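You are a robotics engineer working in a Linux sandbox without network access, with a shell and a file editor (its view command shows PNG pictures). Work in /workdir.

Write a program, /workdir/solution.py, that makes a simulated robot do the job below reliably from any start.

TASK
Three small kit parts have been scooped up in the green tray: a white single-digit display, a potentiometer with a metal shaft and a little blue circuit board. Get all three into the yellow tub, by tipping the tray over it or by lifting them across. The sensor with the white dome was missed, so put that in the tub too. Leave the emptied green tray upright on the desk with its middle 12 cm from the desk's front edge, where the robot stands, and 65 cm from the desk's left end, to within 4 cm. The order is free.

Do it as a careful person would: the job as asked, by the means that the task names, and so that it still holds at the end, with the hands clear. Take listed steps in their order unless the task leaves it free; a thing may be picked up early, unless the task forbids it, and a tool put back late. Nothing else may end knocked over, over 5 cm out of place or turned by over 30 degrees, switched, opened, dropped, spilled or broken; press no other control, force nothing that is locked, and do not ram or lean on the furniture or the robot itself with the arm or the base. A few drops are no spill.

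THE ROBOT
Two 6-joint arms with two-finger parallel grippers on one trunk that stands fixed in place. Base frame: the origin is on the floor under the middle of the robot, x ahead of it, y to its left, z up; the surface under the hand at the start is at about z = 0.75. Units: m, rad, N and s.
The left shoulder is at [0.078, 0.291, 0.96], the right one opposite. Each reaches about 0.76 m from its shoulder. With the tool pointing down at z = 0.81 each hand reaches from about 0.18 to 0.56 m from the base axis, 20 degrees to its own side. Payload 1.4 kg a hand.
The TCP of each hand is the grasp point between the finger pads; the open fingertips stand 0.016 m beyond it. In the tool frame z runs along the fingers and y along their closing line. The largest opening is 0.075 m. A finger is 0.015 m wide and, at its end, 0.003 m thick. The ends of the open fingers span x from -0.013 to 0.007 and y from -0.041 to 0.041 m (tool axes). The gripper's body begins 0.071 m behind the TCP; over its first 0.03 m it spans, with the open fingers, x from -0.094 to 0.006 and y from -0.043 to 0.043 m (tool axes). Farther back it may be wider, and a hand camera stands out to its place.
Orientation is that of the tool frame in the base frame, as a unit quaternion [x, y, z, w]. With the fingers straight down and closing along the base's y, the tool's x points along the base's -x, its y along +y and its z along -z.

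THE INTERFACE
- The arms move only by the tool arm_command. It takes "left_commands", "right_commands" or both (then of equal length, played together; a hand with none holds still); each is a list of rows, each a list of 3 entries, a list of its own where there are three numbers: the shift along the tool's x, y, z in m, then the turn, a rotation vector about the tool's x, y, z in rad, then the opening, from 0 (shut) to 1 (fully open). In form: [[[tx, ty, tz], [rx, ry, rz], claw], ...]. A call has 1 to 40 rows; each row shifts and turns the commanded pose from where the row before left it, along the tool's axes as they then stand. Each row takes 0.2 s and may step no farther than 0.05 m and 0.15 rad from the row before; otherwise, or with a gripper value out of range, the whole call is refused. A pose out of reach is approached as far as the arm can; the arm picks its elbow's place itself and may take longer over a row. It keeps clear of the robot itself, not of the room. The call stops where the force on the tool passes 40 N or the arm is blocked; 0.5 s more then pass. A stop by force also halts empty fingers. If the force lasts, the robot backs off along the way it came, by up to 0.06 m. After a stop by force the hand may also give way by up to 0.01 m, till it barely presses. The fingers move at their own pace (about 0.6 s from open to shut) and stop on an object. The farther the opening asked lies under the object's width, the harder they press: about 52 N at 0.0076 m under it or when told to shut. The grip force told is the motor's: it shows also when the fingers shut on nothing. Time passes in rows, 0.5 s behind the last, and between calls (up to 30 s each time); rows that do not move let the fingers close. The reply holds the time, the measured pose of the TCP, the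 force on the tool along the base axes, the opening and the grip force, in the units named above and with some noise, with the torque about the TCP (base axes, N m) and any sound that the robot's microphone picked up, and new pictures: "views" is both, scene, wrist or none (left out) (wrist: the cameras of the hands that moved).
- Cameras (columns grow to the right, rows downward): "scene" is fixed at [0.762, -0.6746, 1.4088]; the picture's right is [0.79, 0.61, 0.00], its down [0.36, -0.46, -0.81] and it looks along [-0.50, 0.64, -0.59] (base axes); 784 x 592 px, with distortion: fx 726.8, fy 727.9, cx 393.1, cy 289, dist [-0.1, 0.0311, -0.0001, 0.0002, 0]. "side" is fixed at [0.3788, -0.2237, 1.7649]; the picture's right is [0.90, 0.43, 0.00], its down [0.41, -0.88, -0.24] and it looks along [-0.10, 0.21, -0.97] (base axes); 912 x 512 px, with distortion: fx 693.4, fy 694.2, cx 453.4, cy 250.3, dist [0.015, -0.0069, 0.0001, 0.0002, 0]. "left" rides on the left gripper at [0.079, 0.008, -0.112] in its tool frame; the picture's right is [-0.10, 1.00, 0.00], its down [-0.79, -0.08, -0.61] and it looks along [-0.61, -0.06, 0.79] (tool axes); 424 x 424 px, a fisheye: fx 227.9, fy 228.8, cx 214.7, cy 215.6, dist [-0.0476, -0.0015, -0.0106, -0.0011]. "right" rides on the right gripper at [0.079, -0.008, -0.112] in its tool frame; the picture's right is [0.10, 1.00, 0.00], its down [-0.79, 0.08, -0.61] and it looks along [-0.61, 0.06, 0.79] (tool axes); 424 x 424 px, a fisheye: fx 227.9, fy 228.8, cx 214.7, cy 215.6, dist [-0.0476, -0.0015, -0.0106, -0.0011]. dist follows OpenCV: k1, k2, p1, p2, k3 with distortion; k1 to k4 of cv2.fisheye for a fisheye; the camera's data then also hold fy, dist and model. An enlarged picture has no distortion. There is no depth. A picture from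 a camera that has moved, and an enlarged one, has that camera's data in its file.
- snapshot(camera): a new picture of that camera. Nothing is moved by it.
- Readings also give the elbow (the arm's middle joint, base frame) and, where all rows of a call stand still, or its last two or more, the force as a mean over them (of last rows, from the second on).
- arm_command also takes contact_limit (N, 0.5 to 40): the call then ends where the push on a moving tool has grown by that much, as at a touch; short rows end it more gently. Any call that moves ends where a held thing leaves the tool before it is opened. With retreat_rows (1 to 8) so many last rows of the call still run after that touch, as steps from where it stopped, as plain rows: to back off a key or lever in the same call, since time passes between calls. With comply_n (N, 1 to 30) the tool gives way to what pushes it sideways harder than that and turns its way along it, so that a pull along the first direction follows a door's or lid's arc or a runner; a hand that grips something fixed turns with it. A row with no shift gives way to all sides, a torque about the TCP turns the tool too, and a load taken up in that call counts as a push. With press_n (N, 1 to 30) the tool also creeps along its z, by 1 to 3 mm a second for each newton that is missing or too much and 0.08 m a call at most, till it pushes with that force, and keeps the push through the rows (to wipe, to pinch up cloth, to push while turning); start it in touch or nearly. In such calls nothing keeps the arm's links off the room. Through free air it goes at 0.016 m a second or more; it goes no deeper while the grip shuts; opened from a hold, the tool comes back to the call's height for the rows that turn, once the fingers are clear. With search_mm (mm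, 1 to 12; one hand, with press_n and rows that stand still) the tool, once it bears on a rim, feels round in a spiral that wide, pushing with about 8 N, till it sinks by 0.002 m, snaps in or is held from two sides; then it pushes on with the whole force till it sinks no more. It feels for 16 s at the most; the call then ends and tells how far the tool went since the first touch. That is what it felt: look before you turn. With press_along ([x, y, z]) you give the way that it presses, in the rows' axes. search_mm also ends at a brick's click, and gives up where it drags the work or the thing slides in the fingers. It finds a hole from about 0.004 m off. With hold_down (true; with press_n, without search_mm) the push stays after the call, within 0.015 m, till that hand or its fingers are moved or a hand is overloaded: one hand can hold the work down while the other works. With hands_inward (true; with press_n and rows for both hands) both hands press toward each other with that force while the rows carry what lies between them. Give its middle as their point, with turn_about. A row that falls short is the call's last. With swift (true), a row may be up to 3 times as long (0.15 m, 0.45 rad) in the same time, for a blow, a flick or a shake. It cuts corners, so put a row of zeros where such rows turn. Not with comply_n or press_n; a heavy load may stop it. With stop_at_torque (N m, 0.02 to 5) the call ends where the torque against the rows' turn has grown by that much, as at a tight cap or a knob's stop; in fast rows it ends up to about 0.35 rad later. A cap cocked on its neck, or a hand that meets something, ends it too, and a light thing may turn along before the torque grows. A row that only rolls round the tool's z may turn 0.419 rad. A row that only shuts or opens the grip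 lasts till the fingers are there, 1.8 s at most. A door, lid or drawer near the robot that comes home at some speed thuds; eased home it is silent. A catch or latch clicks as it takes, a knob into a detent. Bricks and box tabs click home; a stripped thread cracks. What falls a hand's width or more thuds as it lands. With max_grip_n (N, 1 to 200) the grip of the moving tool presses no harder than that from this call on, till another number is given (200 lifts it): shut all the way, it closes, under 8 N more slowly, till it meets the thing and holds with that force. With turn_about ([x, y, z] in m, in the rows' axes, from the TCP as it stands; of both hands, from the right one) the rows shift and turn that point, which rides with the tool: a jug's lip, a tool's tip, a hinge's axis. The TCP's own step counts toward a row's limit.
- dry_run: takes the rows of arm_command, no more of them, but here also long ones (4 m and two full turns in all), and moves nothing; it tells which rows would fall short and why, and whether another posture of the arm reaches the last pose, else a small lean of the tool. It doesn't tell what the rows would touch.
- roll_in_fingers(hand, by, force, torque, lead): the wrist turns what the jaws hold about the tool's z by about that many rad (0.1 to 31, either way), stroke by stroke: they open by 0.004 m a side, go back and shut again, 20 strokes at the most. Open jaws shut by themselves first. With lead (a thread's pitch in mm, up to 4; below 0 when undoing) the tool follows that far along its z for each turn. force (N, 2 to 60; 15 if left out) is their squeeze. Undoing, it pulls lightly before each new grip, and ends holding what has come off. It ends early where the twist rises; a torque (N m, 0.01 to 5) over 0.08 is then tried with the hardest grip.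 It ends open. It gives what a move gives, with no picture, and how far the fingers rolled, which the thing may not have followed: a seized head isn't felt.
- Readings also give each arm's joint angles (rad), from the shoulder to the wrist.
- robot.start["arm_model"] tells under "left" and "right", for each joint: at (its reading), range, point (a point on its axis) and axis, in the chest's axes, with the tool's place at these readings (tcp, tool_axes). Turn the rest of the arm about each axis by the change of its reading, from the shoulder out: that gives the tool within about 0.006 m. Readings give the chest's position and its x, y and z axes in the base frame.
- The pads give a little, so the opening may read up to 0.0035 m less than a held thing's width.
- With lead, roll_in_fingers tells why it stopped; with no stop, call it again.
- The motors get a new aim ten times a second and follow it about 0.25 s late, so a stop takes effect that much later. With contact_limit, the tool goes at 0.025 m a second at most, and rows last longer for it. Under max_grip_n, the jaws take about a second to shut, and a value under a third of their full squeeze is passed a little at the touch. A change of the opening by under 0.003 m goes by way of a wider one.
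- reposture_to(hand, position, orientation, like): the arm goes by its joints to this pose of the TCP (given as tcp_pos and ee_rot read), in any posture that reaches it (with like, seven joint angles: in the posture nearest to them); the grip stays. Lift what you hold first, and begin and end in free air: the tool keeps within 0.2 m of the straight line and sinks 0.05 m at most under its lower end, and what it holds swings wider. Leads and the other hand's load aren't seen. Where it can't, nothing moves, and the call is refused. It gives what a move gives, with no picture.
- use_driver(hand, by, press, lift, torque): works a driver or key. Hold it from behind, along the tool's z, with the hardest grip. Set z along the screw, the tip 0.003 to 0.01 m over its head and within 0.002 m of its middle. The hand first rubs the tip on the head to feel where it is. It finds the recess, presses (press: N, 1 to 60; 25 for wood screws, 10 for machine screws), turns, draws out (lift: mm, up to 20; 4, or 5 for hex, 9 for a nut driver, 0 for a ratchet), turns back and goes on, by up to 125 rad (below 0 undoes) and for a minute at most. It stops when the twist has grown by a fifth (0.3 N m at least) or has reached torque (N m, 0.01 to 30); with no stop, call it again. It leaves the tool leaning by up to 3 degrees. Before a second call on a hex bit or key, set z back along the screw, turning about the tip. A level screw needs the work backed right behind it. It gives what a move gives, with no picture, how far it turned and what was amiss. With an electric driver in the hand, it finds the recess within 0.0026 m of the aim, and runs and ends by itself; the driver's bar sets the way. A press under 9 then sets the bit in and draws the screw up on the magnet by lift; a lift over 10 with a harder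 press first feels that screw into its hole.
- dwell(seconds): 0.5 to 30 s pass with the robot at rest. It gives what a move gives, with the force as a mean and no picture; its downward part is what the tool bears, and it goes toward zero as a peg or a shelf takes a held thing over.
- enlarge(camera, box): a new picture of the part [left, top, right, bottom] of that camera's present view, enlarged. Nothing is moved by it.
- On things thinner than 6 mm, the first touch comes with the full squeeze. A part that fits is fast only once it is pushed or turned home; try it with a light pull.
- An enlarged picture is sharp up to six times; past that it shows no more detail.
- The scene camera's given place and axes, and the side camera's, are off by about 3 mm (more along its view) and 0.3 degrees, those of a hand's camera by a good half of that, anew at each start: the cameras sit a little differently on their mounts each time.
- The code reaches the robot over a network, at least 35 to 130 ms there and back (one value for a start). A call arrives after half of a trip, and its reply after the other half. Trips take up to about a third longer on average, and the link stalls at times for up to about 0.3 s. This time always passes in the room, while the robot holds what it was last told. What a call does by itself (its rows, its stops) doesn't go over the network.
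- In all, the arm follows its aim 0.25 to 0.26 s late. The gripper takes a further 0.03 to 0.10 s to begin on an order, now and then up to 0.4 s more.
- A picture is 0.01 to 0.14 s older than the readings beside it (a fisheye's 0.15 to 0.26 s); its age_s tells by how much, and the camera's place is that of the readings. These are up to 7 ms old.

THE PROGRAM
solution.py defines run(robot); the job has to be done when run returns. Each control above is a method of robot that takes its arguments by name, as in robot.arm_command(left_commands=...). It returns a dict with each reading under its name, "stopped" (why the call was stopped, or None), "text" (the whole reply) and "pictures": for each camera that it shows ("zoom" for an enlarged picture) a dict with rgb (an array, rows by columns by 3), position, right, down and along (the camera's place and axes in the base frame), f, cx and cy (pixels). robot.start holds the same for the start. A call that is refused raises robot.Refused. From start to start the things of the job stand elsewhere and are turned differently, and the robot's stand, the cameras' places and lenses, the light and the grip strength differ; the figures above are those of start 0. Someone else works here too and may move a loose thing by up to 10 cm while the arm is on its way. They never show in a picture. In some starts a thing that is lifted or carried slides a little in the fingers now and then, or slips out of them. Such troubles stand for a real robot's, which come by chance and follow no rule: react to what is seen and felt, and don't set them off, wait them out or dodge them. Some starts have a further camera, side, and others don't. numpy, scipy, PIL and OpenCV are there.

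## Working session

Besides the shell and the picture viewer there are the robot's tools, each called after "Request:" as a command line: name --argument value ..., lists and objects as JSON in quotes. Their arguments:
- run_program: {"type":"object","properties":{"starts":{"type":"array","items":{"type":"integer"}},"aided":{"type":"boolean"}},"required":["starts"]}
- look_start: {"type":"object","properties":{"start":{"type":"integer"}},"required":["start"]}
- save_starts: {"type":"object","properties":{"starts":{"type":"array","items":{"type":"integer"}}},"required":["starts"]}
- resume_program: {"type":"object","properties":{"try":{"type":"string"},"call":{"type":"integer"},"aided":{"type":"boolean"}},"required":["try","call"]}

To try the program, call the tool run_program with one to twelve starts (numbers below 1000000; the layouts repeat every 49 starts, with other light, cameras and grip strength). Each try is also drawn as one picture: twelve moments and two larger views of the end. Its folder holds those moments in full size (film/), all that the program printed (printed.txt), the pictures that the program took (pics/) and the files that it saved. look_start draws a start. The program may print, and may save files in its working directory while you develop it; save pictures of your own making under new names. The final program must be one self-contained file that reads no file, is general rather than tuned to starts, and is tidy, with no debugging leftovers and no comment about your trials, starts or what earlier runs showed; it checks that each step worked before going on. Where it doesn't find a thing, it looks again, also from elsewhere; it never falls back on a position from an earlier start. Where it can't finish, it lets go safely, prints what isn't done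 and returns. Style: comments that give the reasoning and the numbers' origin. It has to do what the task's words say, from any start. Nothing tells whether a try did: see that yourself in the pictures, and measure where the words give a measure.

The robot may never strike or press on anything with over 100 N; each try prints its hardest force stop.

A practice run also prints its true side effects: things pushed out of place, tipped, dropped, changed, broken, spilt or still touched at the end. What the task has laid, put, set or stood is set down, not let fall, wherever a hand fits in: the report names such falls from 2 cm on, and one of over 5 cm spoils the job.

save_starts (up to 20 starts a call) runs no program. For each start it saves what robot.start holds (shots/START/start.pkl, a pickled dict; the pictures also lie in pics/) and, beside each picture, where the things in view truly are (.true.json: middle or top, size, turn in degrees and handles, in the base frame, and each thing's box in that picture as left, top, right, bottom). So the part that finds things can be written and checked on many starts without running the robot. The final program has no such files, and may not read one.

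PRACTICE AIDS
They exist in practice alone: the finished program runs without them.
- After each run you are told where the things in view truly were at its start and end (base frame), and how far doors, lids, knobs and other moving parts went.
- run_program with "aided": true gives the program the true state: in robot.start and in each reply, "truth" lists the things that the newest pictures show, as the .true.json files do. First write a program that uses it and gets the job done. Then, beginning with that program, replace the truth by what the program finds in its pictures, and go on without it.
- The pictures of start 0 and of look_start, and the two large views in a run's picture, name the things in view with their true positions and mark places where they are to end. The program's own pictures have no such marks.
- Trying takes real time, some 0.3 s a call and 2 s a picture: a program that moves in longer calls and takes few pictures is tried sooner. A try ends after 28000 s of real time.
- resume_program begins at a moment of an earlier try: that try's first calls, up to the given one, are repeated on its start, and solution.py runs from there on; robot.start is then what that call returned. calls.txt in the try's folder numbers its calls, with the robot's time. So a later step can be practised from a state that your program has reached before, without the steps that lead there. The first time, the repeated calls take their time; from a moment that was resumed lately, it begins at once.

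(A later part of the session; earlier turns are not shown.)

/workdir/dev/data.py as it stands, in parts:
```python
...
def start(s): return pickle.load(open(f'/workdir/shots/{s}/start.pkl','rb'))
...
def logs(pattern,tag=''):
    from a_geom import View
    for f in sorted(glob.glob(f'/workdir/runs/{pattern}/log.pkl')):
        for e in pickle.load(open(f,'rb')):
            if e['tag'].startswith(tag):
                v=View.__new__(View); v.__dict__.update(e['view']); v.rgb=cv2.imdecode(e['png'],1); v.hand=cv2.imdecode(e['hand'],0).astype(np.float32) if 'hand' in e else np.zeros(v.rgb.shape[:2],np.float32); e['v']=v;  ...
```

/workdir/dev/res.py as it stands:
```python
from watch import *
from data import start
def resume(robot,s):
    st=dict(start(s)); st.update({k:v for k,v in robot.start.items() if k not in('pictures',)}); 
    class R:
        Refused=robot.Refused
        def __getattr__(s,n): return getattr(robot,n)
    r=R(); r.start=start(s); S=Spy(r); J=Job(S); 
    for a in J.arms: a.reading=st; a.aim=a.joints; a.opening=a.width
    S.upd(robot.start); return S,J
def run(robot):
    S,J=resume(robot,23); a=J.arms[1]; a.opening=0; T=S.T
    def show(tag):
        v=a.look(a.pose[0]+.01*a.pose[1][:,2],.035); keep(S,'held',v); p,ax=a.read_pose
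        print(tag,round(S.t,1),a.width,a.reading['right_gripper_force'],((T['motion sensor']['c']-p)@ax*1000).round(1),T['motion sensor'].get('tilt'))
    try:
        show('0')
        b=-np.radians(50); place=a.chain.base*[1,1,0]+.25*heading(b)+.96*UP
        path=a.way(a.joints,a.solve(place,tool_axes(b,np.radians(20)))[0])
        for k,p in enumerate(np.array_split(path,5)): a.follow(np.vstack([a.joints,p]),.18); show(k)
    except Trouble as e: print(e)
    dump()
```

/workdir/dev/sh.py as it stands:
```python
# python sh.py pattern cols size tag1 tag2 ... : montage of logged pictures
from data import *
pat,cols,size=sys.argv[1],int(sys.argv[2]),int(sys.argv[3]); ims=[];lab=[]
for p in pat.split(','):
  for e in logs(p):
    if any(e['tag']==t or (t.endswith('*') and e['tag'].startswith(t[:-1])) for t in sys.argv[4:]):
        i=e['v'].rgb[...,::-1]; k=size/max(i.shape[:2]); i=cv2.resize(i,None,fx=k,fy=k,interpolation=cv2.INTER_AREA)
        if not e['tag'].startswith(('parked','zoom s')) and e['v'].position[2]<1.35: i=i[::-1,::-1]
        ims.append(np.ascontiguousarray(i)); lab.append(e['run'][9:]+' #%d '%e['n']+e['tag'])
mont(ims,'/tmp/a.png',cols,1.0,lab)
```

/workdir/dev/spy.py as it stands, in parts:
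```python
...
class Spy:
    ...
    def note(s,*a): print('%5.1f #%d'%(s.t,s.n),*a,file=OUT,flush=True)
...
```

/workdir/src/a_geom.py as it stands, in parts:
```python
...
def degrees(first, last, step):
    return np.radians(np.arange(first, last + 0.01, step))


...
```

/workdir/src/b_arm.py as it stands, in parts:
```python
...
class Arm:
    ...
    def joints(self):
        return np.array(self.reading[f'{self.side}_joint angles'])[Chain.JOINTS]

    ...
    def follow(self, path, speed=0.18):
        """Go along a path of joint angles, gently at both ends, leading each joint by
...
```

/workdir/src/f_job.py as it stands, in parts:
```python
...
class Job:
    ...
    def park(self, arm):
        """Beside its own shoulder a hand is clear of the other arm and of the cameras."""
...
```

```bash
cd /workdir/runs; for s in 8 11 23; do echo "--- $s"; grep -v -e survey 016_start$s/notes.txt | sed -n '4,$p' | cut -c1-150; done; echo; grep -v "stops so far: ., the hardest at 40 N'\]" 016_start7/notes.txt | cut -c1-170
```

```text
--- 8
  6.5 #13   fit_sensor [ 0.716  -0.008   0.7623] 0.62
 26.9 #15   eye right True [ 1.2  0.2 -4.4]
 33.5 #18 inspect right yellow tub [-4.8  0. ] -0.3 [ 0.6  0.2  0.1 -0.3  2.4 -1.9] [-4.  0. -3.]
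 39.4 #23 inspect right green tray [-4.6 -1. ] -1.0 [ 0.8  0.3  0.1  0.1  2.3 -1.7] [-1.  0. -2.]
 46.2 #28   fit_sensor [ 0.7137 -0.0089  0.7623] 0.74
 46.2 #28 sight 1.7 0.74 [ 0.7138 -0.0094  0.762 ] 142.0
 52.5 #31   fit_sensor [ 0.7138 -0.0094  0.762 ] 0.6
 52.5 #31 sight 1.6 0.6 [ 0.7134 -0.0099  0.762 ] 141.0
 62.1 #38 approach right True  21.7 y  15 t 55 r -20 o 37.5 err [-1.2  0.4 -3. ]
 66.7 #41    MOVED motion sensor [ 0.719 -0.007  0.764] -> [ 0.723 -0.005  0.764] -38.0 0
 66.7 #41   fingers 0.0 0.0228
 74.2 #45    MOVED motion sensor [ 0.722 -0.005  0.794] -> [0.376 0.071 0.82 ] -50.0 42
 74.2 #45    MOVED spent cell tub [0.374 0.068 0.752] -> [0.337 0.072 0.752] 145.0 None
 75.3 #47 glance yellow tub 43.3 [-5.  1.] -0.4
 78.0 #48    MOVED motion sensor [0.376 0.071 0.82 ] -> [0.338 0.078 0.82 ] -39.0 42
 78.0 #48    MOVED spent cell tub [0.337 0.072 0.775] -> [0.322 0.075 0.752] 147.0 None
 79.2 #50 glance yellow tub 16.5 [-5.2 -0.1] -0.5
 81.1 #51    MOVED motion sensor [0.337 0.078 0.82 ] -> [0.322 0.081 0.819] -37.0 42
 82.2 #53 glance yellow tub 0.4 [-5.5 -0.1] -0.6
 88.5 #58 approach right True   0.2 y   7 t 15 r  -0 o 31.8 err [0.4 0.2 4.1]
 90.3 #59    MOVED motion sensor [0.323 0.081 0.772] -> [0.319 0.08  0.764] -33.0 0
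 90.3 #59   fingers 0.0318 0.0316
--- 11
 25.1 #16 inspect right yellow tub [ 7.4 -0.6] -0.3 [-0.6  0.3  0.1  0.4 -0.6 -1.2] [ 6. -2. -1.]
 30.4 #21 inspect right green tray [ 7.4 -0.6] -0.7 [-0.4  0.5  0.1  0.8 -0.8 -0.8] [10. -2.  1.]
 37.2 #26   fit_sensor [ 0.7266 -0.0079  0.7623] 0.83
 37.2 #26 sight 7.2 0.83 [ 0.7267 -0.011   0.7619] 143.0
 43.1 #29   fit_sensor [ 0.7267 -0.011   0.7619] 0.64
 43.1 #29 sight 2.1 0.64 [ 0.7275 -0.0115  0.7622] 140.0
 49.6 #33    MOVED motion sensor [ 0.719 -0.007  0.764] -> [ 0.724 -0.007  0.764] -36.0 0
 51.3 #35 approach right True  22.2 y  15 t 55 r -25 o 34.5 err [-0.2  0.5  1. ]
 55.5 #38    MOVED motion sensor [ 0.724 -0.007  0.764] -> [ 0.725 -0.004  0.765] -37.0 8
 55.5 #38   fingers 0.0 0.023
 57.2 #39    MOVED motion sensor [ 0.725 -0.004  0.765] -> [ 0.719 -0.008  0.776] -37.0 7
 63.0 #42    MOVED motion sensor [ 0.719 -0.007  0.778] -> [0.435 0.081 0.81 ] -16.0 40
 63.0 #42    MOVED spent cell tub [0.439 0.088 0.752] -> [0.421 0.093 0.752] -104.0 None
 64.1 #44 glance yellow tub 3.9 [25.  -3.3] -0.7
 66.4 #45    MOVED motion sensor [0.435 0.081 0.81 ] -> [0.435 0.096 0.805] -14.0 35
 72.6 #50    MOVED spent cell tub [0.421 0.093 0.775] -> [0.424 0.092 0.752] -103.0 None
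 74.3 #52 approach right True   1.3 y  37 t 20 r   0 o 32.0 err [-0.1  1.3  3.1]
 76.5 #53    MOVED motion sensor [0.44  0.1   0.771] -> [0.444 0.097 0.764] -10.0 0
 76.5 #53    MOVED spent cell tub [0.425 0.092 0.775] -> [0.434 0.089 0.752] -100.0 None
 76.5 #53   fingers 0.032 0.032
--- 23
  6.6 #13   fit_sensor [ 0.683  -0.404   0.7623] 0.33
  6.6 #14   fit_sensor [0.548  0.208  0.7623] 0.33
  6.6 #15   fit_sensor [ 0.758  -0.101   0.7623] 0.45
  6.6 #16   fit_sensor [ 0.725  -0.008   0.7623] 0.58
 25.5 #18   eye right True [-2.6 -0.6 -1.2]
 31.6 #21 inspect right yellow tub [3.6 1.2] 0.5 [-0.1  0.2  0.  -0.1  1.2 -3.1] [ 4.  0. -0.]
 37.4 #26 inspect right green tray [3.  1.4] -0.1 [ 0.1  0.5  0.1  0.6  1.2 -2.7] [8. 2. 1.]
 44.2 #31   fit_sensor [ 0.7235 -0.0062  0.7623] 0.82
 44.2 #31 sight 6.5 0.82 [ 0.7244 -0.0091  0.7625] 144.0
 49.9 #34   fit_sensor [ 0.7244 -0.0091  0.7625] 0.61
 49.9 #34 sight 2.0 0.61 [ 0.7251 -0.0102  0.7625] 144.0
 58.5 #41 approach right True  22.2 y  15 t 55 r -20 o 38.8 err [-1.8 -0.8 -3.9]
 62.7 #44    MOVED motion sensor [ 0.719 -0.007  0.764] -> [ 0.723 -0.003  0.769] -40.0 10
 62.7 #44   fingers 0.0 0.023
 64.3 #45    MOVED motion sensor [ 0.723 -0.003  0.769] -> [ 0.719 -0.005  0.786] -40.0 10
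 70.3 #48    MOVED motion sensor [ 0.719 -0.005  0.786] -> [0.346 0.021 0.821] -17.0 40
 70.3 #48    MOVED spent cell tub [0.344 0.012 0.752] -> [0.333 0.013 0.752] -10.0 None
 71.5 #50 glance yellow tub 15.8 [2.2 1. ] -0.4
 74.7 #51    MOVED motion sensor [0.346 0.021 0.821] -> [0.332 0.023 0.821] -6.0 40
 75.8 #53 glance yellow tub 0.2 [2.1 0.8] -0.4
 82.6 #59 approach right True   0.7 y  38 t 15 r  -0 o 32.0 err [-0.3 -0.1  0.8]
 84.3 #60    MOVED motion sensor [0.331 0.024 0.771] -> [0.33  0.02  0.764] -4.0 0
 84.3 #60   fingers 0.032 0.0321

  7.1 #6 survey [0.8 2.3] 0.0 [1.1 1.7] -0.4
  7.1 #6 == move_sensor
  7.1 #10 survey [0.8 2.3] 0.1 [1.1 1.7] -0.4
  7.1 #11   fit_sensor [ 0.719  -0.107   0.7623] 0.84
 21.6 #13   eye right True [1.  0.2 0.6]
 27.5 #16 inspect right yellow tub [-0.1  2. ] -0.1 [-1.1  0.4  0.2  2.  -0.8  1.7] [ 9. -3.  1.]
 33.3 #21 inspect right green tray [4.2 4.5] 0.8 [-1.1  1.1 -0.2  3.2 -0.6  1.7] [ 9. -1.  2.]
 40.1 #26   fit_sensor [ 0.721  -0.1071  0.7623] 0.8
 40.1 #26 sight 18.6 0.8 [ 0.727  -0.1108  0.7694] 146.0
 45.8 #29   fit_sensor [ 0.727  -0.1108  0.7694] 0.34
 45.8 #29 TROUBLE the sensor is not where it was
 45.8 #29 == recover
 48.7 #30   fingers 0.0482 0.048
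 55.9 #36 survey [0.8 2.4] 0.1 [1.3 1.4] -0.4
 55.9 #36 == move_sensor
 55.9 #40 survey [0.9 2.2] 0.1 [1.1 1.8] -0.4
 55.9 #41   fit_sensor [ 0.719  -0.107   0.7623] 0.84
 75.3 #44   fit_sensor [ 0.7209 -0.1072  0.7623] 0.3
 75.3 #44 TROUBLE the sensor is not where it was
 75.3 #44 == recover
 77.8 #45    FORCE [-34.3, -11.0, -6.4] [0.6585, -0.1123, 0.8562]
 77.8 #45   fingers 0.0829 0.0749
 80.0 #46    TEXT stopped in row 7 (right hand): the force on the tool passed its limit at 40 N (the readings are from after the stop); the commanded pose is now the meas
 80.0 #46 Traceback (most recent call last):
  File "/workdir/dev/sens.py", line 19, in run
    try: J.move_sensor(); break
         ~~~~~~~~~~~~~^^
  File "/workdir/dev/spy.py", line 37, in g
    r=f(*a,**k)
  File "/workdir/src/f_job.py", line 265, in move_sensor
    self.sight_sensor(arm)
    ~~~~~~~~~~~~~~~~~^^^^^
  File "/workdir/dev/spy.py", line 37, in g
    r=f(*a,**k)
  File "/workdir/src/f_job.py", line 251, in sight_sensor
    raise Trouble('the sensor is not where it was')
b_arm.Trouble: the sensor is not where it was

During handling of the above exception, another exception occurred:

Traceback (most recent call last):
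  File "/workdir/dev/sens.py", line 20, in run
    except Trouble as e: S.note('TROUBLE',e); print('TROUBLE',e); J.recover()
                                                                  ~~~~~~~~~^^
  File "/workdir/dev/spy.py", line 37, in g
    r=f(*a,**k)
  File "/workdir/src/f_job.py", line 328, in recover
    arm.glide(place + 0.05 * UP, axes)
    ~~~~~~~~~^^^^^^^^^^^^^^^^^^^^^^^^^
  File "/workdir/src/b_arm.py", line 220, in glide
    self.follow(self.way(self.joints, self.solve(place, axes)[0]), speed)
    ~~~~~~~~~~~^^^^^^^^^^^^^^^^^^^^^^^^^^^^^^^^^^^^^^^^^^^^^^^^^^^^^^^^^^
  File "/workdir/src/b_arm.py", line 197, in follow
    self._send(aims[1:])
    ~~~~~~~~~~^^^^^^^^^^
  File "/workdir/src/b_arm.py", line 179, in _send
    raise Trouble(f"the {self.side} arm was stopped: {self.reading['stopped']}")
b_arm.Trouble: the right arm was stopped: stopped in row 7 (right hand): the force on the tool passed its limit at 40 N (the readings are from after the stop); the comman
```

```bash
cd /workdir/dev; python sh.py 016_start8,016_start11,016_start7 6 250 'zoom*' 
```

```text
(no output)
```

View /tmp/a.png

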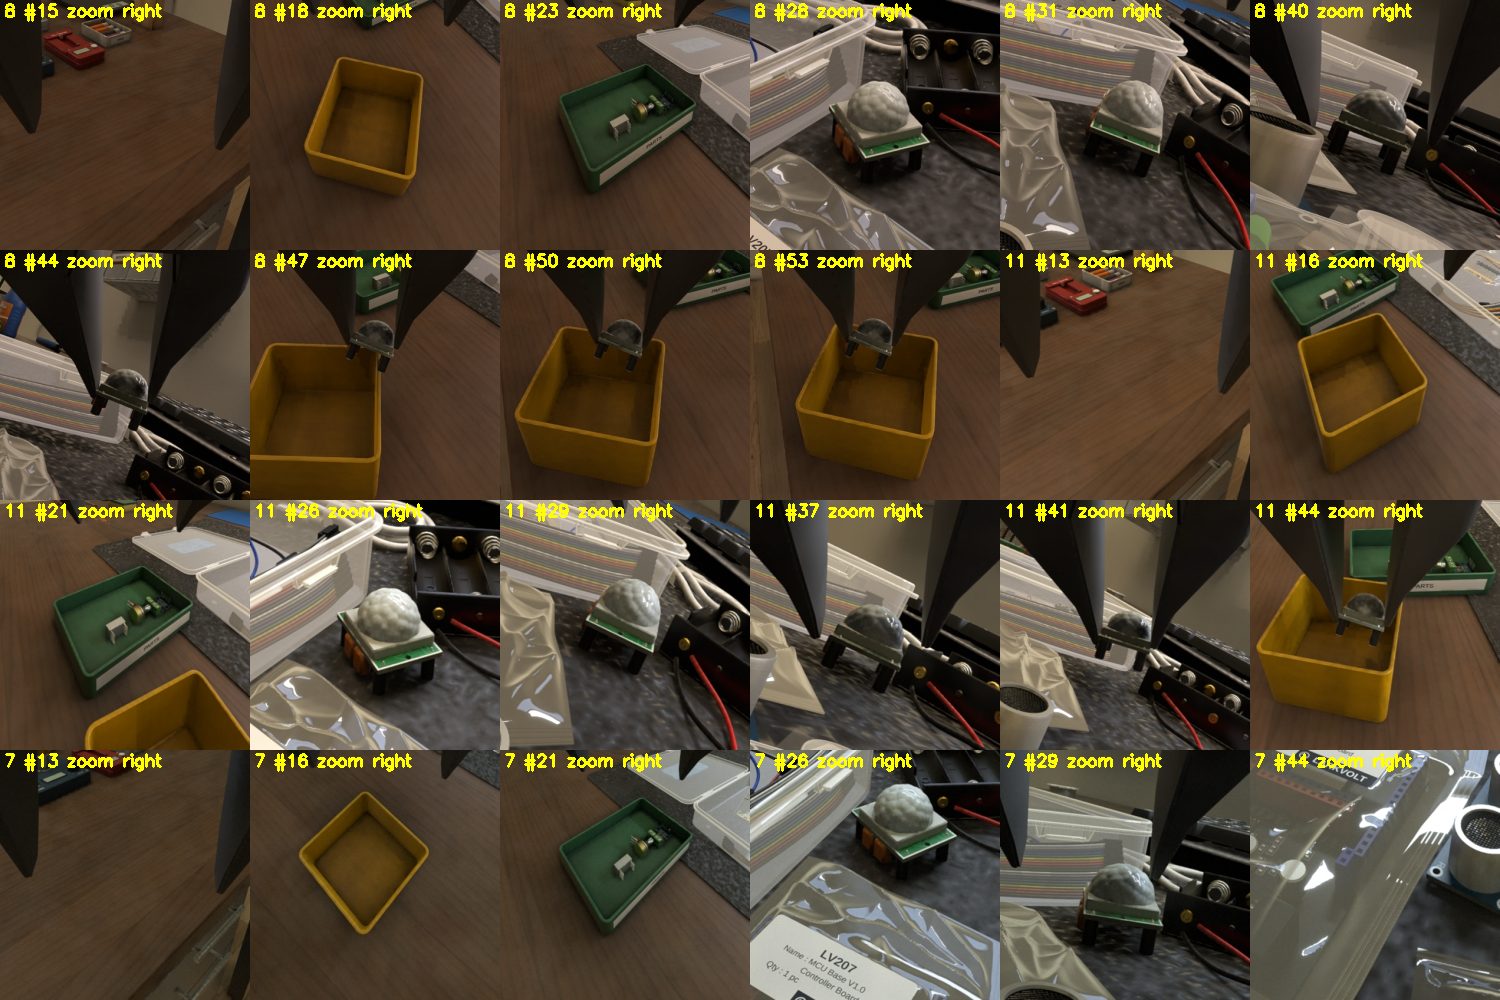

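```bash
cd /workdir/dev; python - <<'E'
from t13 import *
for e in logs('016_start7','zoom'):
    v=e['v']; p,ax=e['pose']; print(e['n'],p,np.degrees(Rotation.from_matrix(ax).as_euler('ZYZ')).round(),'cam',v.position,v.axes[2],v.focal[0].round(),e['at'])
E
ls ../runs/016_start7/film | head -30; sed -n 36,47p ../runs/016_start7/calls.txt
```

```text
13 [ 0.22   -0.4913  0.9603] [-49. 160.   0.] cam [ 0.1408 -0.4105  1.0389] [ 0.5911 -0.6077 -0.5303] 613.0 (array([ 0.2232, -0.4946,  0.9495]), 0.048)
16 [ 0.4217 -0.043   0.8887] [153. 180. 117.] cam [ 0.3609 -0.0956  1.0015] [ 0.4623  0.3991 -0.7918] 419.0 (array([ 0.3901, -0.0663,  0.8   ]), 0.077)
21 [0.4815 0.099  0.9001] [ 43. 153.  -0.] cam [0.3975 0.0087 0.9633] [ 0.6164  0.6654 -0.421 ] 314.0 (array([0.4928, 0.1123, 0.7742]), 0.10500000000000001)
26 [ 0.6903 -0.1157  0.8532] [ 16. 139.   0.] cam [ 0.5637 -0.1611  0.885 ] [ 0.9239  0.332  -0.1901] 916.0 (array([ 0.721 , -0.1071,  0.7623]), 0.04)
29 [ 0.7048 -0.119   0.7828] [ 48. 132.  -7.] cam [ 0.6238 -0.2317  0.7944] [ 0.5662  0.8193 -0.0901] 803.0 (array([ 0.727 , -0.1108,  0.7694]), 0.04)
44 [ 0.6691 -0.1189  0.8657] [ 17. 144.   1.] cam [ 0.5432 -0.1638  0.9064] [ 0.8999  0.3244 -0.2915] 1069.0 (array([ 0.7209, -0.1072,  0.7623]), 0.04)
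00_0s.png
01_7s.png
02_10s.png
03_22s.png
04_27s.png
05_39s.png
06_44s.png
07_56s.png
08_56s.png
09_65s.png
10_74s.png
11_80s.png
36 58.4 s enlarge
37 58.7 s snapshot
38 58.8 s snapshot
39 60.2 s enlarge
40 60.9 s enlarge
41 65.1 s enlarge
42 74.2 s arm_command
43 75.3 s dwell
44 75.4 s enlarge
45 77.8 s arm_command
46 80.0 s arm_command
```

View /workdir/runs/016_start7/film.png

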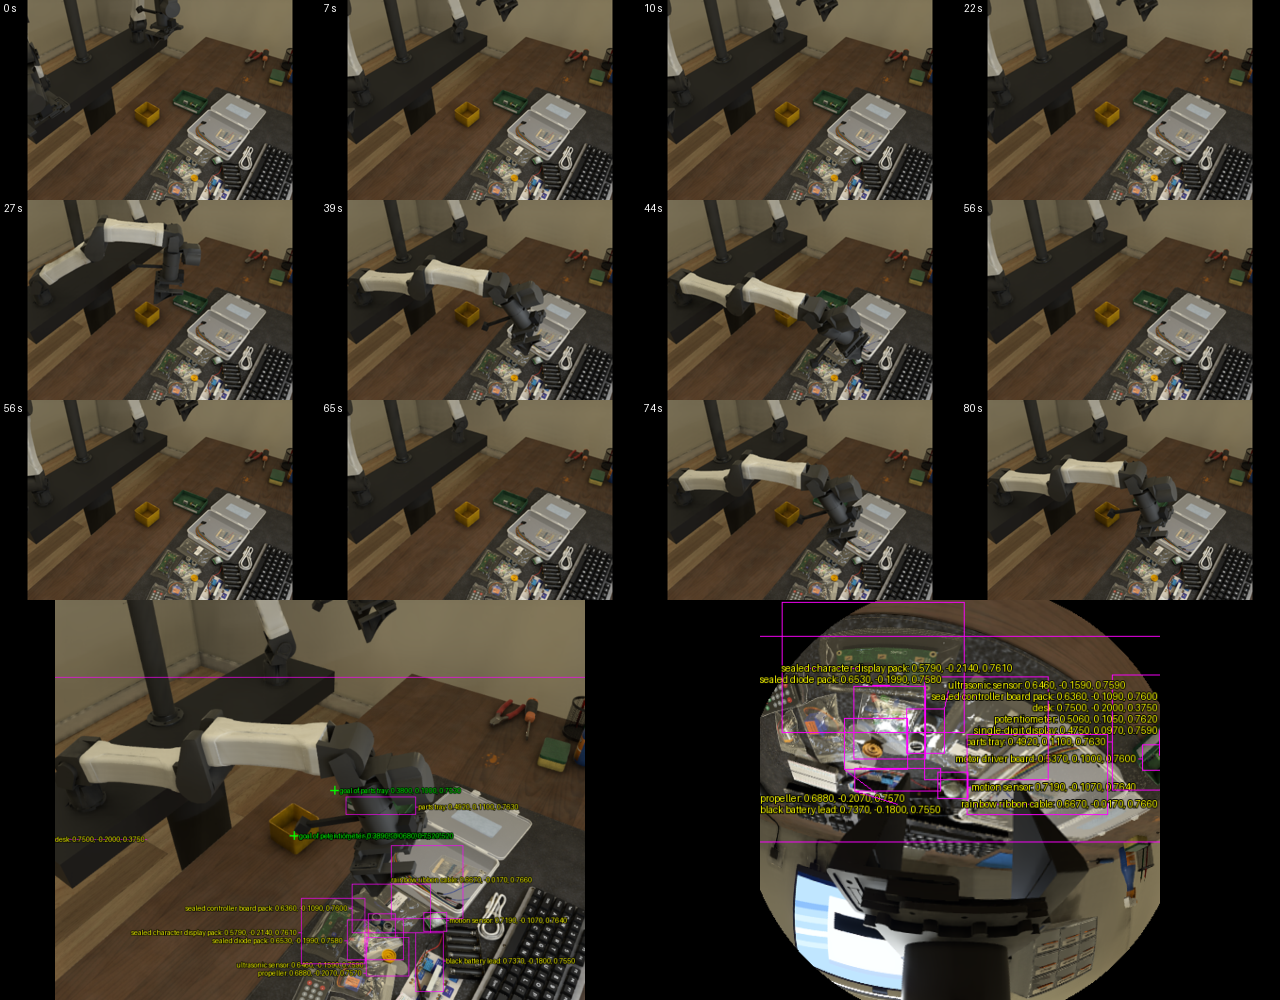

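```bash
cd /workdir; cat > solution.py <<'E'
import sys; sys.path.insert(0,'/workdir/dev')
from res import *
def run(robot):
    print(robot.start['text'][:900])
    r=robot.snapshot(camera='right'); cv2.imwrite('w.png',r['pictures']['right']['rgb'][...,::-1]); p=r['pictures']['right']; print({k:v for k,v in p.items() if k in('position','along','age_s')})
    r=robot.enlarge(camera='scene',box=[250,150,650,450]); cv2.imwrite('s.png',r['pictures']['zoom']['rgb'][...,::-1])
    r=robot.dwell(seconds=2); print([l for l in r['text'].split('\n') if l.startswith('right')])
E
```

```text
(no output)
```

Request:
resume_program --try "016_start7" --call 42

```text
start 7: the program ran to its end; ended at 77 s after 3 calls; force stops 1, the hardest at 40 N; side effects: none; picture: runs/017_start7/film.png
truly, at the start (base frame, m): motion sensor middle [0.719, -0.107, 0.764], turned -34.0 degrees; spent cell tub top [0.389, -0.068, 0.752], turned 174.0 degrees; motor driver board middle [0.537, 0.1, 0.76], turned -90.0 degrees; single-digit display middle [0.475, 0.097, 0.759], turned -90.0 degrees; potentiometer middle [0.506, 0.105, 0.762], turned -90.0 degrees; parts tray middle [0.492, 0.11, 0.763], turned 0.0 degrees; desk middle [0.75, -0.2, 0.375], turned -90.0 degrees; spent cell tub middle [0.389, -0.068, 0.775], turned 174.0 degrees; potentiometer shaft middle [0.518, 0.1, 0.762], turned to 0.0 degrees (shut 0.0, open 300.0); remote three key middle [0.611, -0.352, 0.759], slid to -0.0 (shut 0.0, open 0.0); remote six key middle [0.609, -0.342, 0.759], slid to -0.0 (shut 0.0, open 0.0); remote right key middle [0.615, -0.37, 0.759], slid to -0.0 (shut 0.0, open 0.0); remote nine key middle [0.606, -0.332, 0.759], slid to -0.0 (shut 0.0, open 0.0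); remote hash key middle [0.604, -0.322, 0.759], slid to -0.0 (shut 0.0, open 0.0); remote down key middle [0.624, -0.359, 0.759], slid to -0.0 (shut 0.0, open 0.0); remote two key middle [0.621, -0.349, 0.759], slid to -0.0 (shut 0.0, open 0.0)
truly, at the end (base frame, m): motion sensor middle [0.719, -0.107, 0.764], turned -34.0 degrees; spent cell tub top [0.389, -0.068, 0.752], turned 174.0 degrees; motor driver board middle [0.537, 0.1, 0.76], turned -90.0 degrees; single-digit display middle [0.475, 0.097, 0.759], turned -90.0 degrees; potentiometer middle [0.506, 0.105, 0.762], turned -90.0 degrees; parts tray middle [0.492, 0.11, 0.763], turned 0.0 degrees; desk middle [0.75, -0.2, 0.375], turned -90.0 degrees; sealed controller board pack middle [0.636, -0.109, 0.76], turned 0.0 degrees; ultrasonic sensor middle [0.646, -0.159, 0.759], turned -105.0 degrees; sealed diode pack middle [0.653, -0.199, 0.758], turned 0.0 degrees; jumper wire middle [0.625, -0.048, 0.755], turned 0.0 degrees; rainbow ribbon cable middle [0.667, -0.017, 0.766], turned 0.0 degrees; jumper wire middle [0.619, -0.044, 0.755], turned 0.0 degrees; jumper wire middle [0.634, -0.029, 0.755], turned 0.0 degrees; propeller middle [0.688, -0.207, 0.757], turned 0.0 degrees; jumper wire middle [0.638, -0.026, 0.755], turned 0.0 degrees
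truly, parts that move: potentiometer shaft turns from 0 (shut) to 300 (open) degrees: 0 at the start, 0 to 0 on the way, 0 at the end; remote three key slides from 0 (shut) to 0 (open) mm: -0 at the start, -0 to -0 on the way, -0 at the end; remote six key slides from 0 (shut) to 0 (open) mm: -0 at the start, -0 to -0 on the way, -0 at the end; remote right key slides from 0 (shut) to 0 (open) mm: -0 at the start, -0 to -0 on the way, -0 at the end; remote nine key slides from 0 (shut) to 0 (open) mm: -0 at the start, -0 to -0 on the way, -0 at the end; remote hash key slides from 0 (shut) to 0 (open) mm: -0 at the start, -0 to -0 on the way, -0 at the end; remote down key slides from 0 (shut) to 0 (open) mm: -0 at the start, -0 to -0 on the way, -0 at the end; remote two key slides from 0 (shut) to 0 (open) mm: -0 at the start, -0 to -0 on the way, -0 at the end
time: 74.2
left_tcp_pos: [0.2197, 0.493, 0.9583]
left_ee_rot: [-0.414, 0.894, 0.074, 0.153]
left_contact_force: [0.3, 0.0, 0.5]
left_ft_torque: [0.05, 0.0, -0.01]
left_width: 0.0749
left_gripper_force: 0.0
left_joint angles: [-0.876, -0.229, 0.0, 2.11, 0.92, 1.573, -0.009]
left_elbow: [0.0339, 0.269, 1.2172]
right_tcp_pos: [0.6762, -0.1066, 0.8978]
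right_ee_rot: [-0.149, 0.918, 0.048, 0.364]
right_contact_force: [-11.8, -3.5, -0.2]
right_ft_torque: [-0.02, -0.13, -0.07]
right_width: 0.0749
right_gripper_force: 0.1
right_joint angles: [0.307, 1.203, 0.0, 0.415, 0.771, 1.581, -0.017]
right_elbow: [0.314, -0.219, 1.0549]
right joints allow a turn about the tool's z of: [2.094, -2.094]
chest position: [0.0001, 0.0001, 0.9601]
chest axes: [[1.0, 0.0, 0.0], [0.0, 1.0, 0.0], [0.0, 0.0, 1.0]]
stops so far: 1, the hardest at 40 N
{'position': array([ 0.5508, -0.1554,  0.9282]), 'along': array([ 0.9203,  0.358 , -0.158 ]), 'age_s': 0.163}
['right_tcp_pos: [0.6584, -0.1123, 0.8562]', 'right_ee_rot: [-0.152, 0.937, 0.04, 0.312]', 'right_contact_force: [-34.8, -11.0, -7.5]', 'right_mean force: [-13.13, -4.45, -2.03]', 'right_ft_torque: [0.0, -0.01, -0.1]', 'right_width: 0.0749', 'right_gripper_force: 0.0', 'right_joint angles: [0.309, 1.223, 0.0, 0.487, 0.792, 1.581, -0.017]', 'right_elbow: [0.3161, -0.219, 1.0499]']
```

```bash
cd /workdir; python - <<'E'
import cv2,numpy as np
a=cv2.imread('runs/017_start7/s.png'); b=cv2.imread('runs/017_start7/w.png')[::-1,::-1]; c=cv2.imread('runs/016_start7/film/11_80s.png'); print(c.shape)
f=lambda i:cv2.resize((255*(i/255)**.7).astype(np.uint8),(450*i.shape[1]//i.shape[0],450))
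cv2.imwrite('/tmp/a.png',np.hstack([f(a),f(b),f(c[150:450,250:650])]))
E
cat runs/017_start7/calls.txt | tail -4
```

```text
(400, 640, 3)
42 74.2 s arm_command
43 74.3 s snapshot
44 74.4 s enlarge
45 77.1 s dwell
```

View /tmp/a.png

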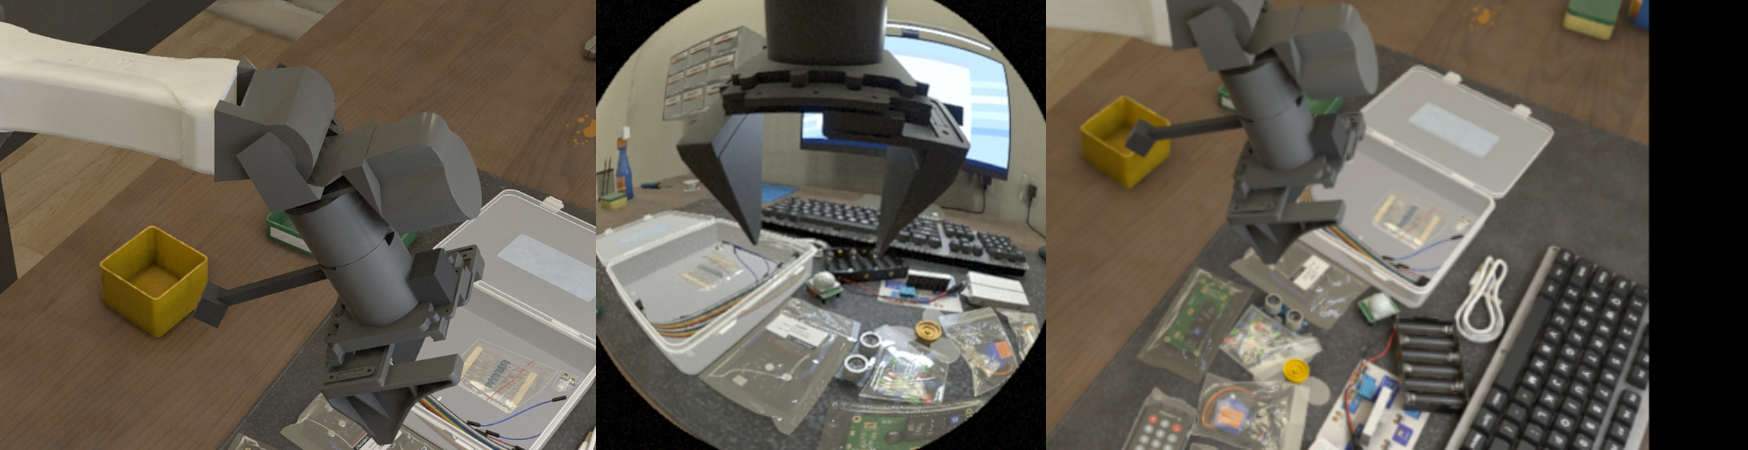

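```bash
cd /workdir; cat > solution.py <<'E'
import sys; sys.path.insert(0,'/workdir/dev')
from res import *
def run(robot):
    S,J=resume(robot,7); a=J.arms[1]; print('straight at',a.chain.low[2]-.06)
    q=np.array([.307,1.15,.415,.771,1.581,0])
    for el in (.9,.7,.6,.52,.46,.41):
        t=q+(el-.415)*np.array([0,-.5,1,-.5,0,0])
        try: a.follow(a.way(a.joints,t),.15)
        except Trouble as e: print(e)
        j=a.joints; f=a.reading['right_contact_force']; r=S.dwell(seconds=3); a.reading=r
        print(el,(j-t).round(3),f,'->',(a.joints-t).round(3),r['right_contact_force'],r['right_ft_torque'],r['right_mean force'],[l for l in r['text'].split('\n') if 'stop' in l])
        if abs(r['right_contact_force'][0])>25: break
E
```

```text
(no output)
```

Request:
resume_program --try "016_start7" --call 33

```text
start 7: the program ran to its end; ended at 84 s after 10 calls; force stops 1, the hardest at 40 N; side effects: none; picture: runs/018_start7/film.png
truly, at the start (base frame, m): motion sensor middle [0.719, -0.107, 0.764], turned -34.0 degrees; spent cell tub top [0.389, -0.068, 0.752], turned 174.0 degrees; motor driver board middle [0.537, 0.1, 0.76], turned -90.0 degrees; single-digit display middle [0.475, 0.097, 0.759], turned -90.0 degrees; potentiometer middle [0.506, 0.105, 0.762], turned -90.0 degrees; parts tray middle [0.492, 0.11, 0.763], turned 0.0 degrees; desk middle [0.75, -0.2, 0.375], turned -90.0 degrees; spent cell tub middle [0.389, -0.068, 0.775], turned 174.0 degrees; potentiometer shaft middle [0.518, 0.1, 0.762], turned to 0.0 degrees (shut 0.0, open 300.0); remote three key middle [0.611, -0.352, 0.759], slid to -0.0 (shut 0.0, open 0.0); remote six key middle [0.609, -0.342, 0.759], slid to -0.0 (shut 0.0,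 open 0.0); remote right key middle [0.615, -0.37, 0.759], slid to -0.0 (shut 0.0, open 0.0); remote nine key middle [0.606, -0.332, 0.759], slid to -0.0 (shut 0.0, open 0.0); remote hash key middle [0.604, -0.322, 0.759], slid to -0.0 (shut 0.0, open 0.0); remote down key middle [0.624, -0.359, 0.759], slid to -0.0 (shut 0.0, open 0.0); remote two key middle [0.621, -0.349, 0.759], slid to -0.0 (shut 0.0, open 0.0)
truly, at the end (base frame, m): motion sensor middle [0.719, -0.107, 0.764], turned -34.0 degrees; spent cell tub top [0.389, -0.068, 0.752], turned 174.0 degrees; motor driver board middle [0.537, 0.1, 0.76], turned -90.0 degrees; single-digit display middle [0.475, 0.097, 0.759], turned -90.0 degrees; potentiometer middle [0.506, 0.105, 0.762], turned -90.0 degrees; parts tray middle [0.492, 0.11, 0.763], turned 0.0 degrees; desk middle [0.75, -0.2, 0.375], turned -90.0 degrees; sealed controller board pack middle [0.636, -0.109, 0.76], turned 0.0 degrees; ultrasonic sensor middle [0.646, -0.159, 0.759], turned -105.0 degrees; rainbow ribbon cable middle [0.667, -0.017, 0.766], turned 0.0 degrees; sealed diode pack middle [0.653, -0.199, 0.758], turned 0.0 degrees; jumper wire middle [0.625, -0.048, 0.755], turned 0.0 degrees; jumper wire middle [0.619, -0.044, 0.755], turned 0.0 degrees; contact spring middle [0.757, -0.126, 0.761], slid to -0.0 (shut 0.0, open 0.008); propeller middle [0.688, -0.207, 0.757], turned 0.0 degrees; jumper wire middle [0.634, -0.029, 0.755], turned 0.0 degrees
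truly, parts that move: potentiometer shaft turns from 0 (shut) to 300 (open) degrees: 0 at the start, 0 to 0 on the way, 0 at the end; remote three key slides from 0 (shut) to 0 (open) mm: -0 at the start, -0 to -0 on the way, -0 at the end; remote six key slides from 0 (shut) to 0 (open) mm: -0 at the start, -0 to -0 on the way, -0 at the end; remote right key slides from 0 (shut) to 0 (open) mm: -0 at the start, -0 to -0 on the way, -0 at the end; remote nine key slides from 0 (shut) to 0 (open) mm: -0 at the start, -0 to -0 on the way, -0 at the end; remote hash key slides from 0 (shut) to 0 (open) mm: -0 at the start, -0 to -0 on the way, -0 at the end; remote down key slides from 0 (shut) to 0 (open) mm: -0 at the start, -0 to -0 on the way, -0 at the end; remote two key slides from 0 (shut) to 0 (open) mm: -0 at the start, -0 to -0 on the way, -0 at the end
straight at 0.2406042577624714
0.9 [-0.009  0.008 -0.019  0.017 -0.008  0.009] [-9.2, -3.1, -1.7] -> [-0.007  0.008 -0.02   0.017 -0.008  0.009] [-8.0, -2.8, -2.2] [0.03, -0.04, -0.05] [-7.82, -2.76, -1.32] ['stops so far: 1, the hardest at 40 N']
0.7 [-0.007  0.016 -0.019  0.012 -0.007  0.   ] [-15.3, -4.7, -3.0] -> [-0.007  0.016 -0.025  0.013 -0.007  0.   ] [-10.5, -3.6, -3.1] [0.02, -0.08, -0.01] [-11.41, -3.69, -2.89] ['stops so far: 1, the hardest at 40 N']
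0.6 [-0.007  0.008 -0.01   0.01  -0.007  0.   ] [-13.9, -3.8, -1.7] -> [-0.007  0.008 -0.012  0.01  -0.007  0.   ] [-10.0, -2.9, -1.9] [0.04, -0.07, -0.04] [-10.68, -3.55, -2.64] ['stops so far: 1, the hardest at 40 N']
0.52 [-0.007  0.003 -0.012  0.007 -0.007  0.   ] [-12.3, -4.7, -2.9] -> [-0.007  0.004 -0.019  0.012 -0.007  0.   ] [-10.7, -4.1, -2.4] [0.07, -0.09, -0.05] [-11.12, -3.46, -2.05] ['stops so far: 1, the hardest at 40 N']
0.46 [-0.007  0.014 -0.032  0.02  -0.007  0.   ] [-13.5, -4.7, -2.1] -> [-0.007  0.018  0.018  0.029 -0.007  0.   ] [-35.2, -10.5, -9.7] [0.06, -0.14, -0.02] [-34.28, -10.67, -9.02] ['stops so far: 1, the hardest at 40 N']
```

```bash
cd /workdir; cat > solution.py <<'E'
import sys; sys.path.insert(0,'/workdir/dev')
from watch import *
def run(robot):
    S=Spy(robot); J=Job(S)
    for a in J.arms: J.park(a)
    for a in J.arms:
        q=np.array([0,1.1,.415,.68,1.575,0]); out=[]
        for bend in (.6,.4,.3,.24,.19,.15,.11,.08):
            t=q+(bend+.24-.415)*np.array([0,-.5,1,-.5,0,0])
            try: a.follow(a.way(a.joints,t),.15)
            except Trouble as e: out.append('STOP'); break
            j=a.joints; r=S.dwell(seconds=2); a.reading=r; F=r[a.side+'_contact_force']
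            out.append('%.2f:%+.0f'%(a.joints[2]-.24,F[0])); S.note(a.side,bend,(j-t).round(3),(a.joints-t).round(3),F,r[a.side+'_ft_torque'])
            if abs(F[0])>28: break
        print(a.side,*out)
E
```

```text
(no output)
```

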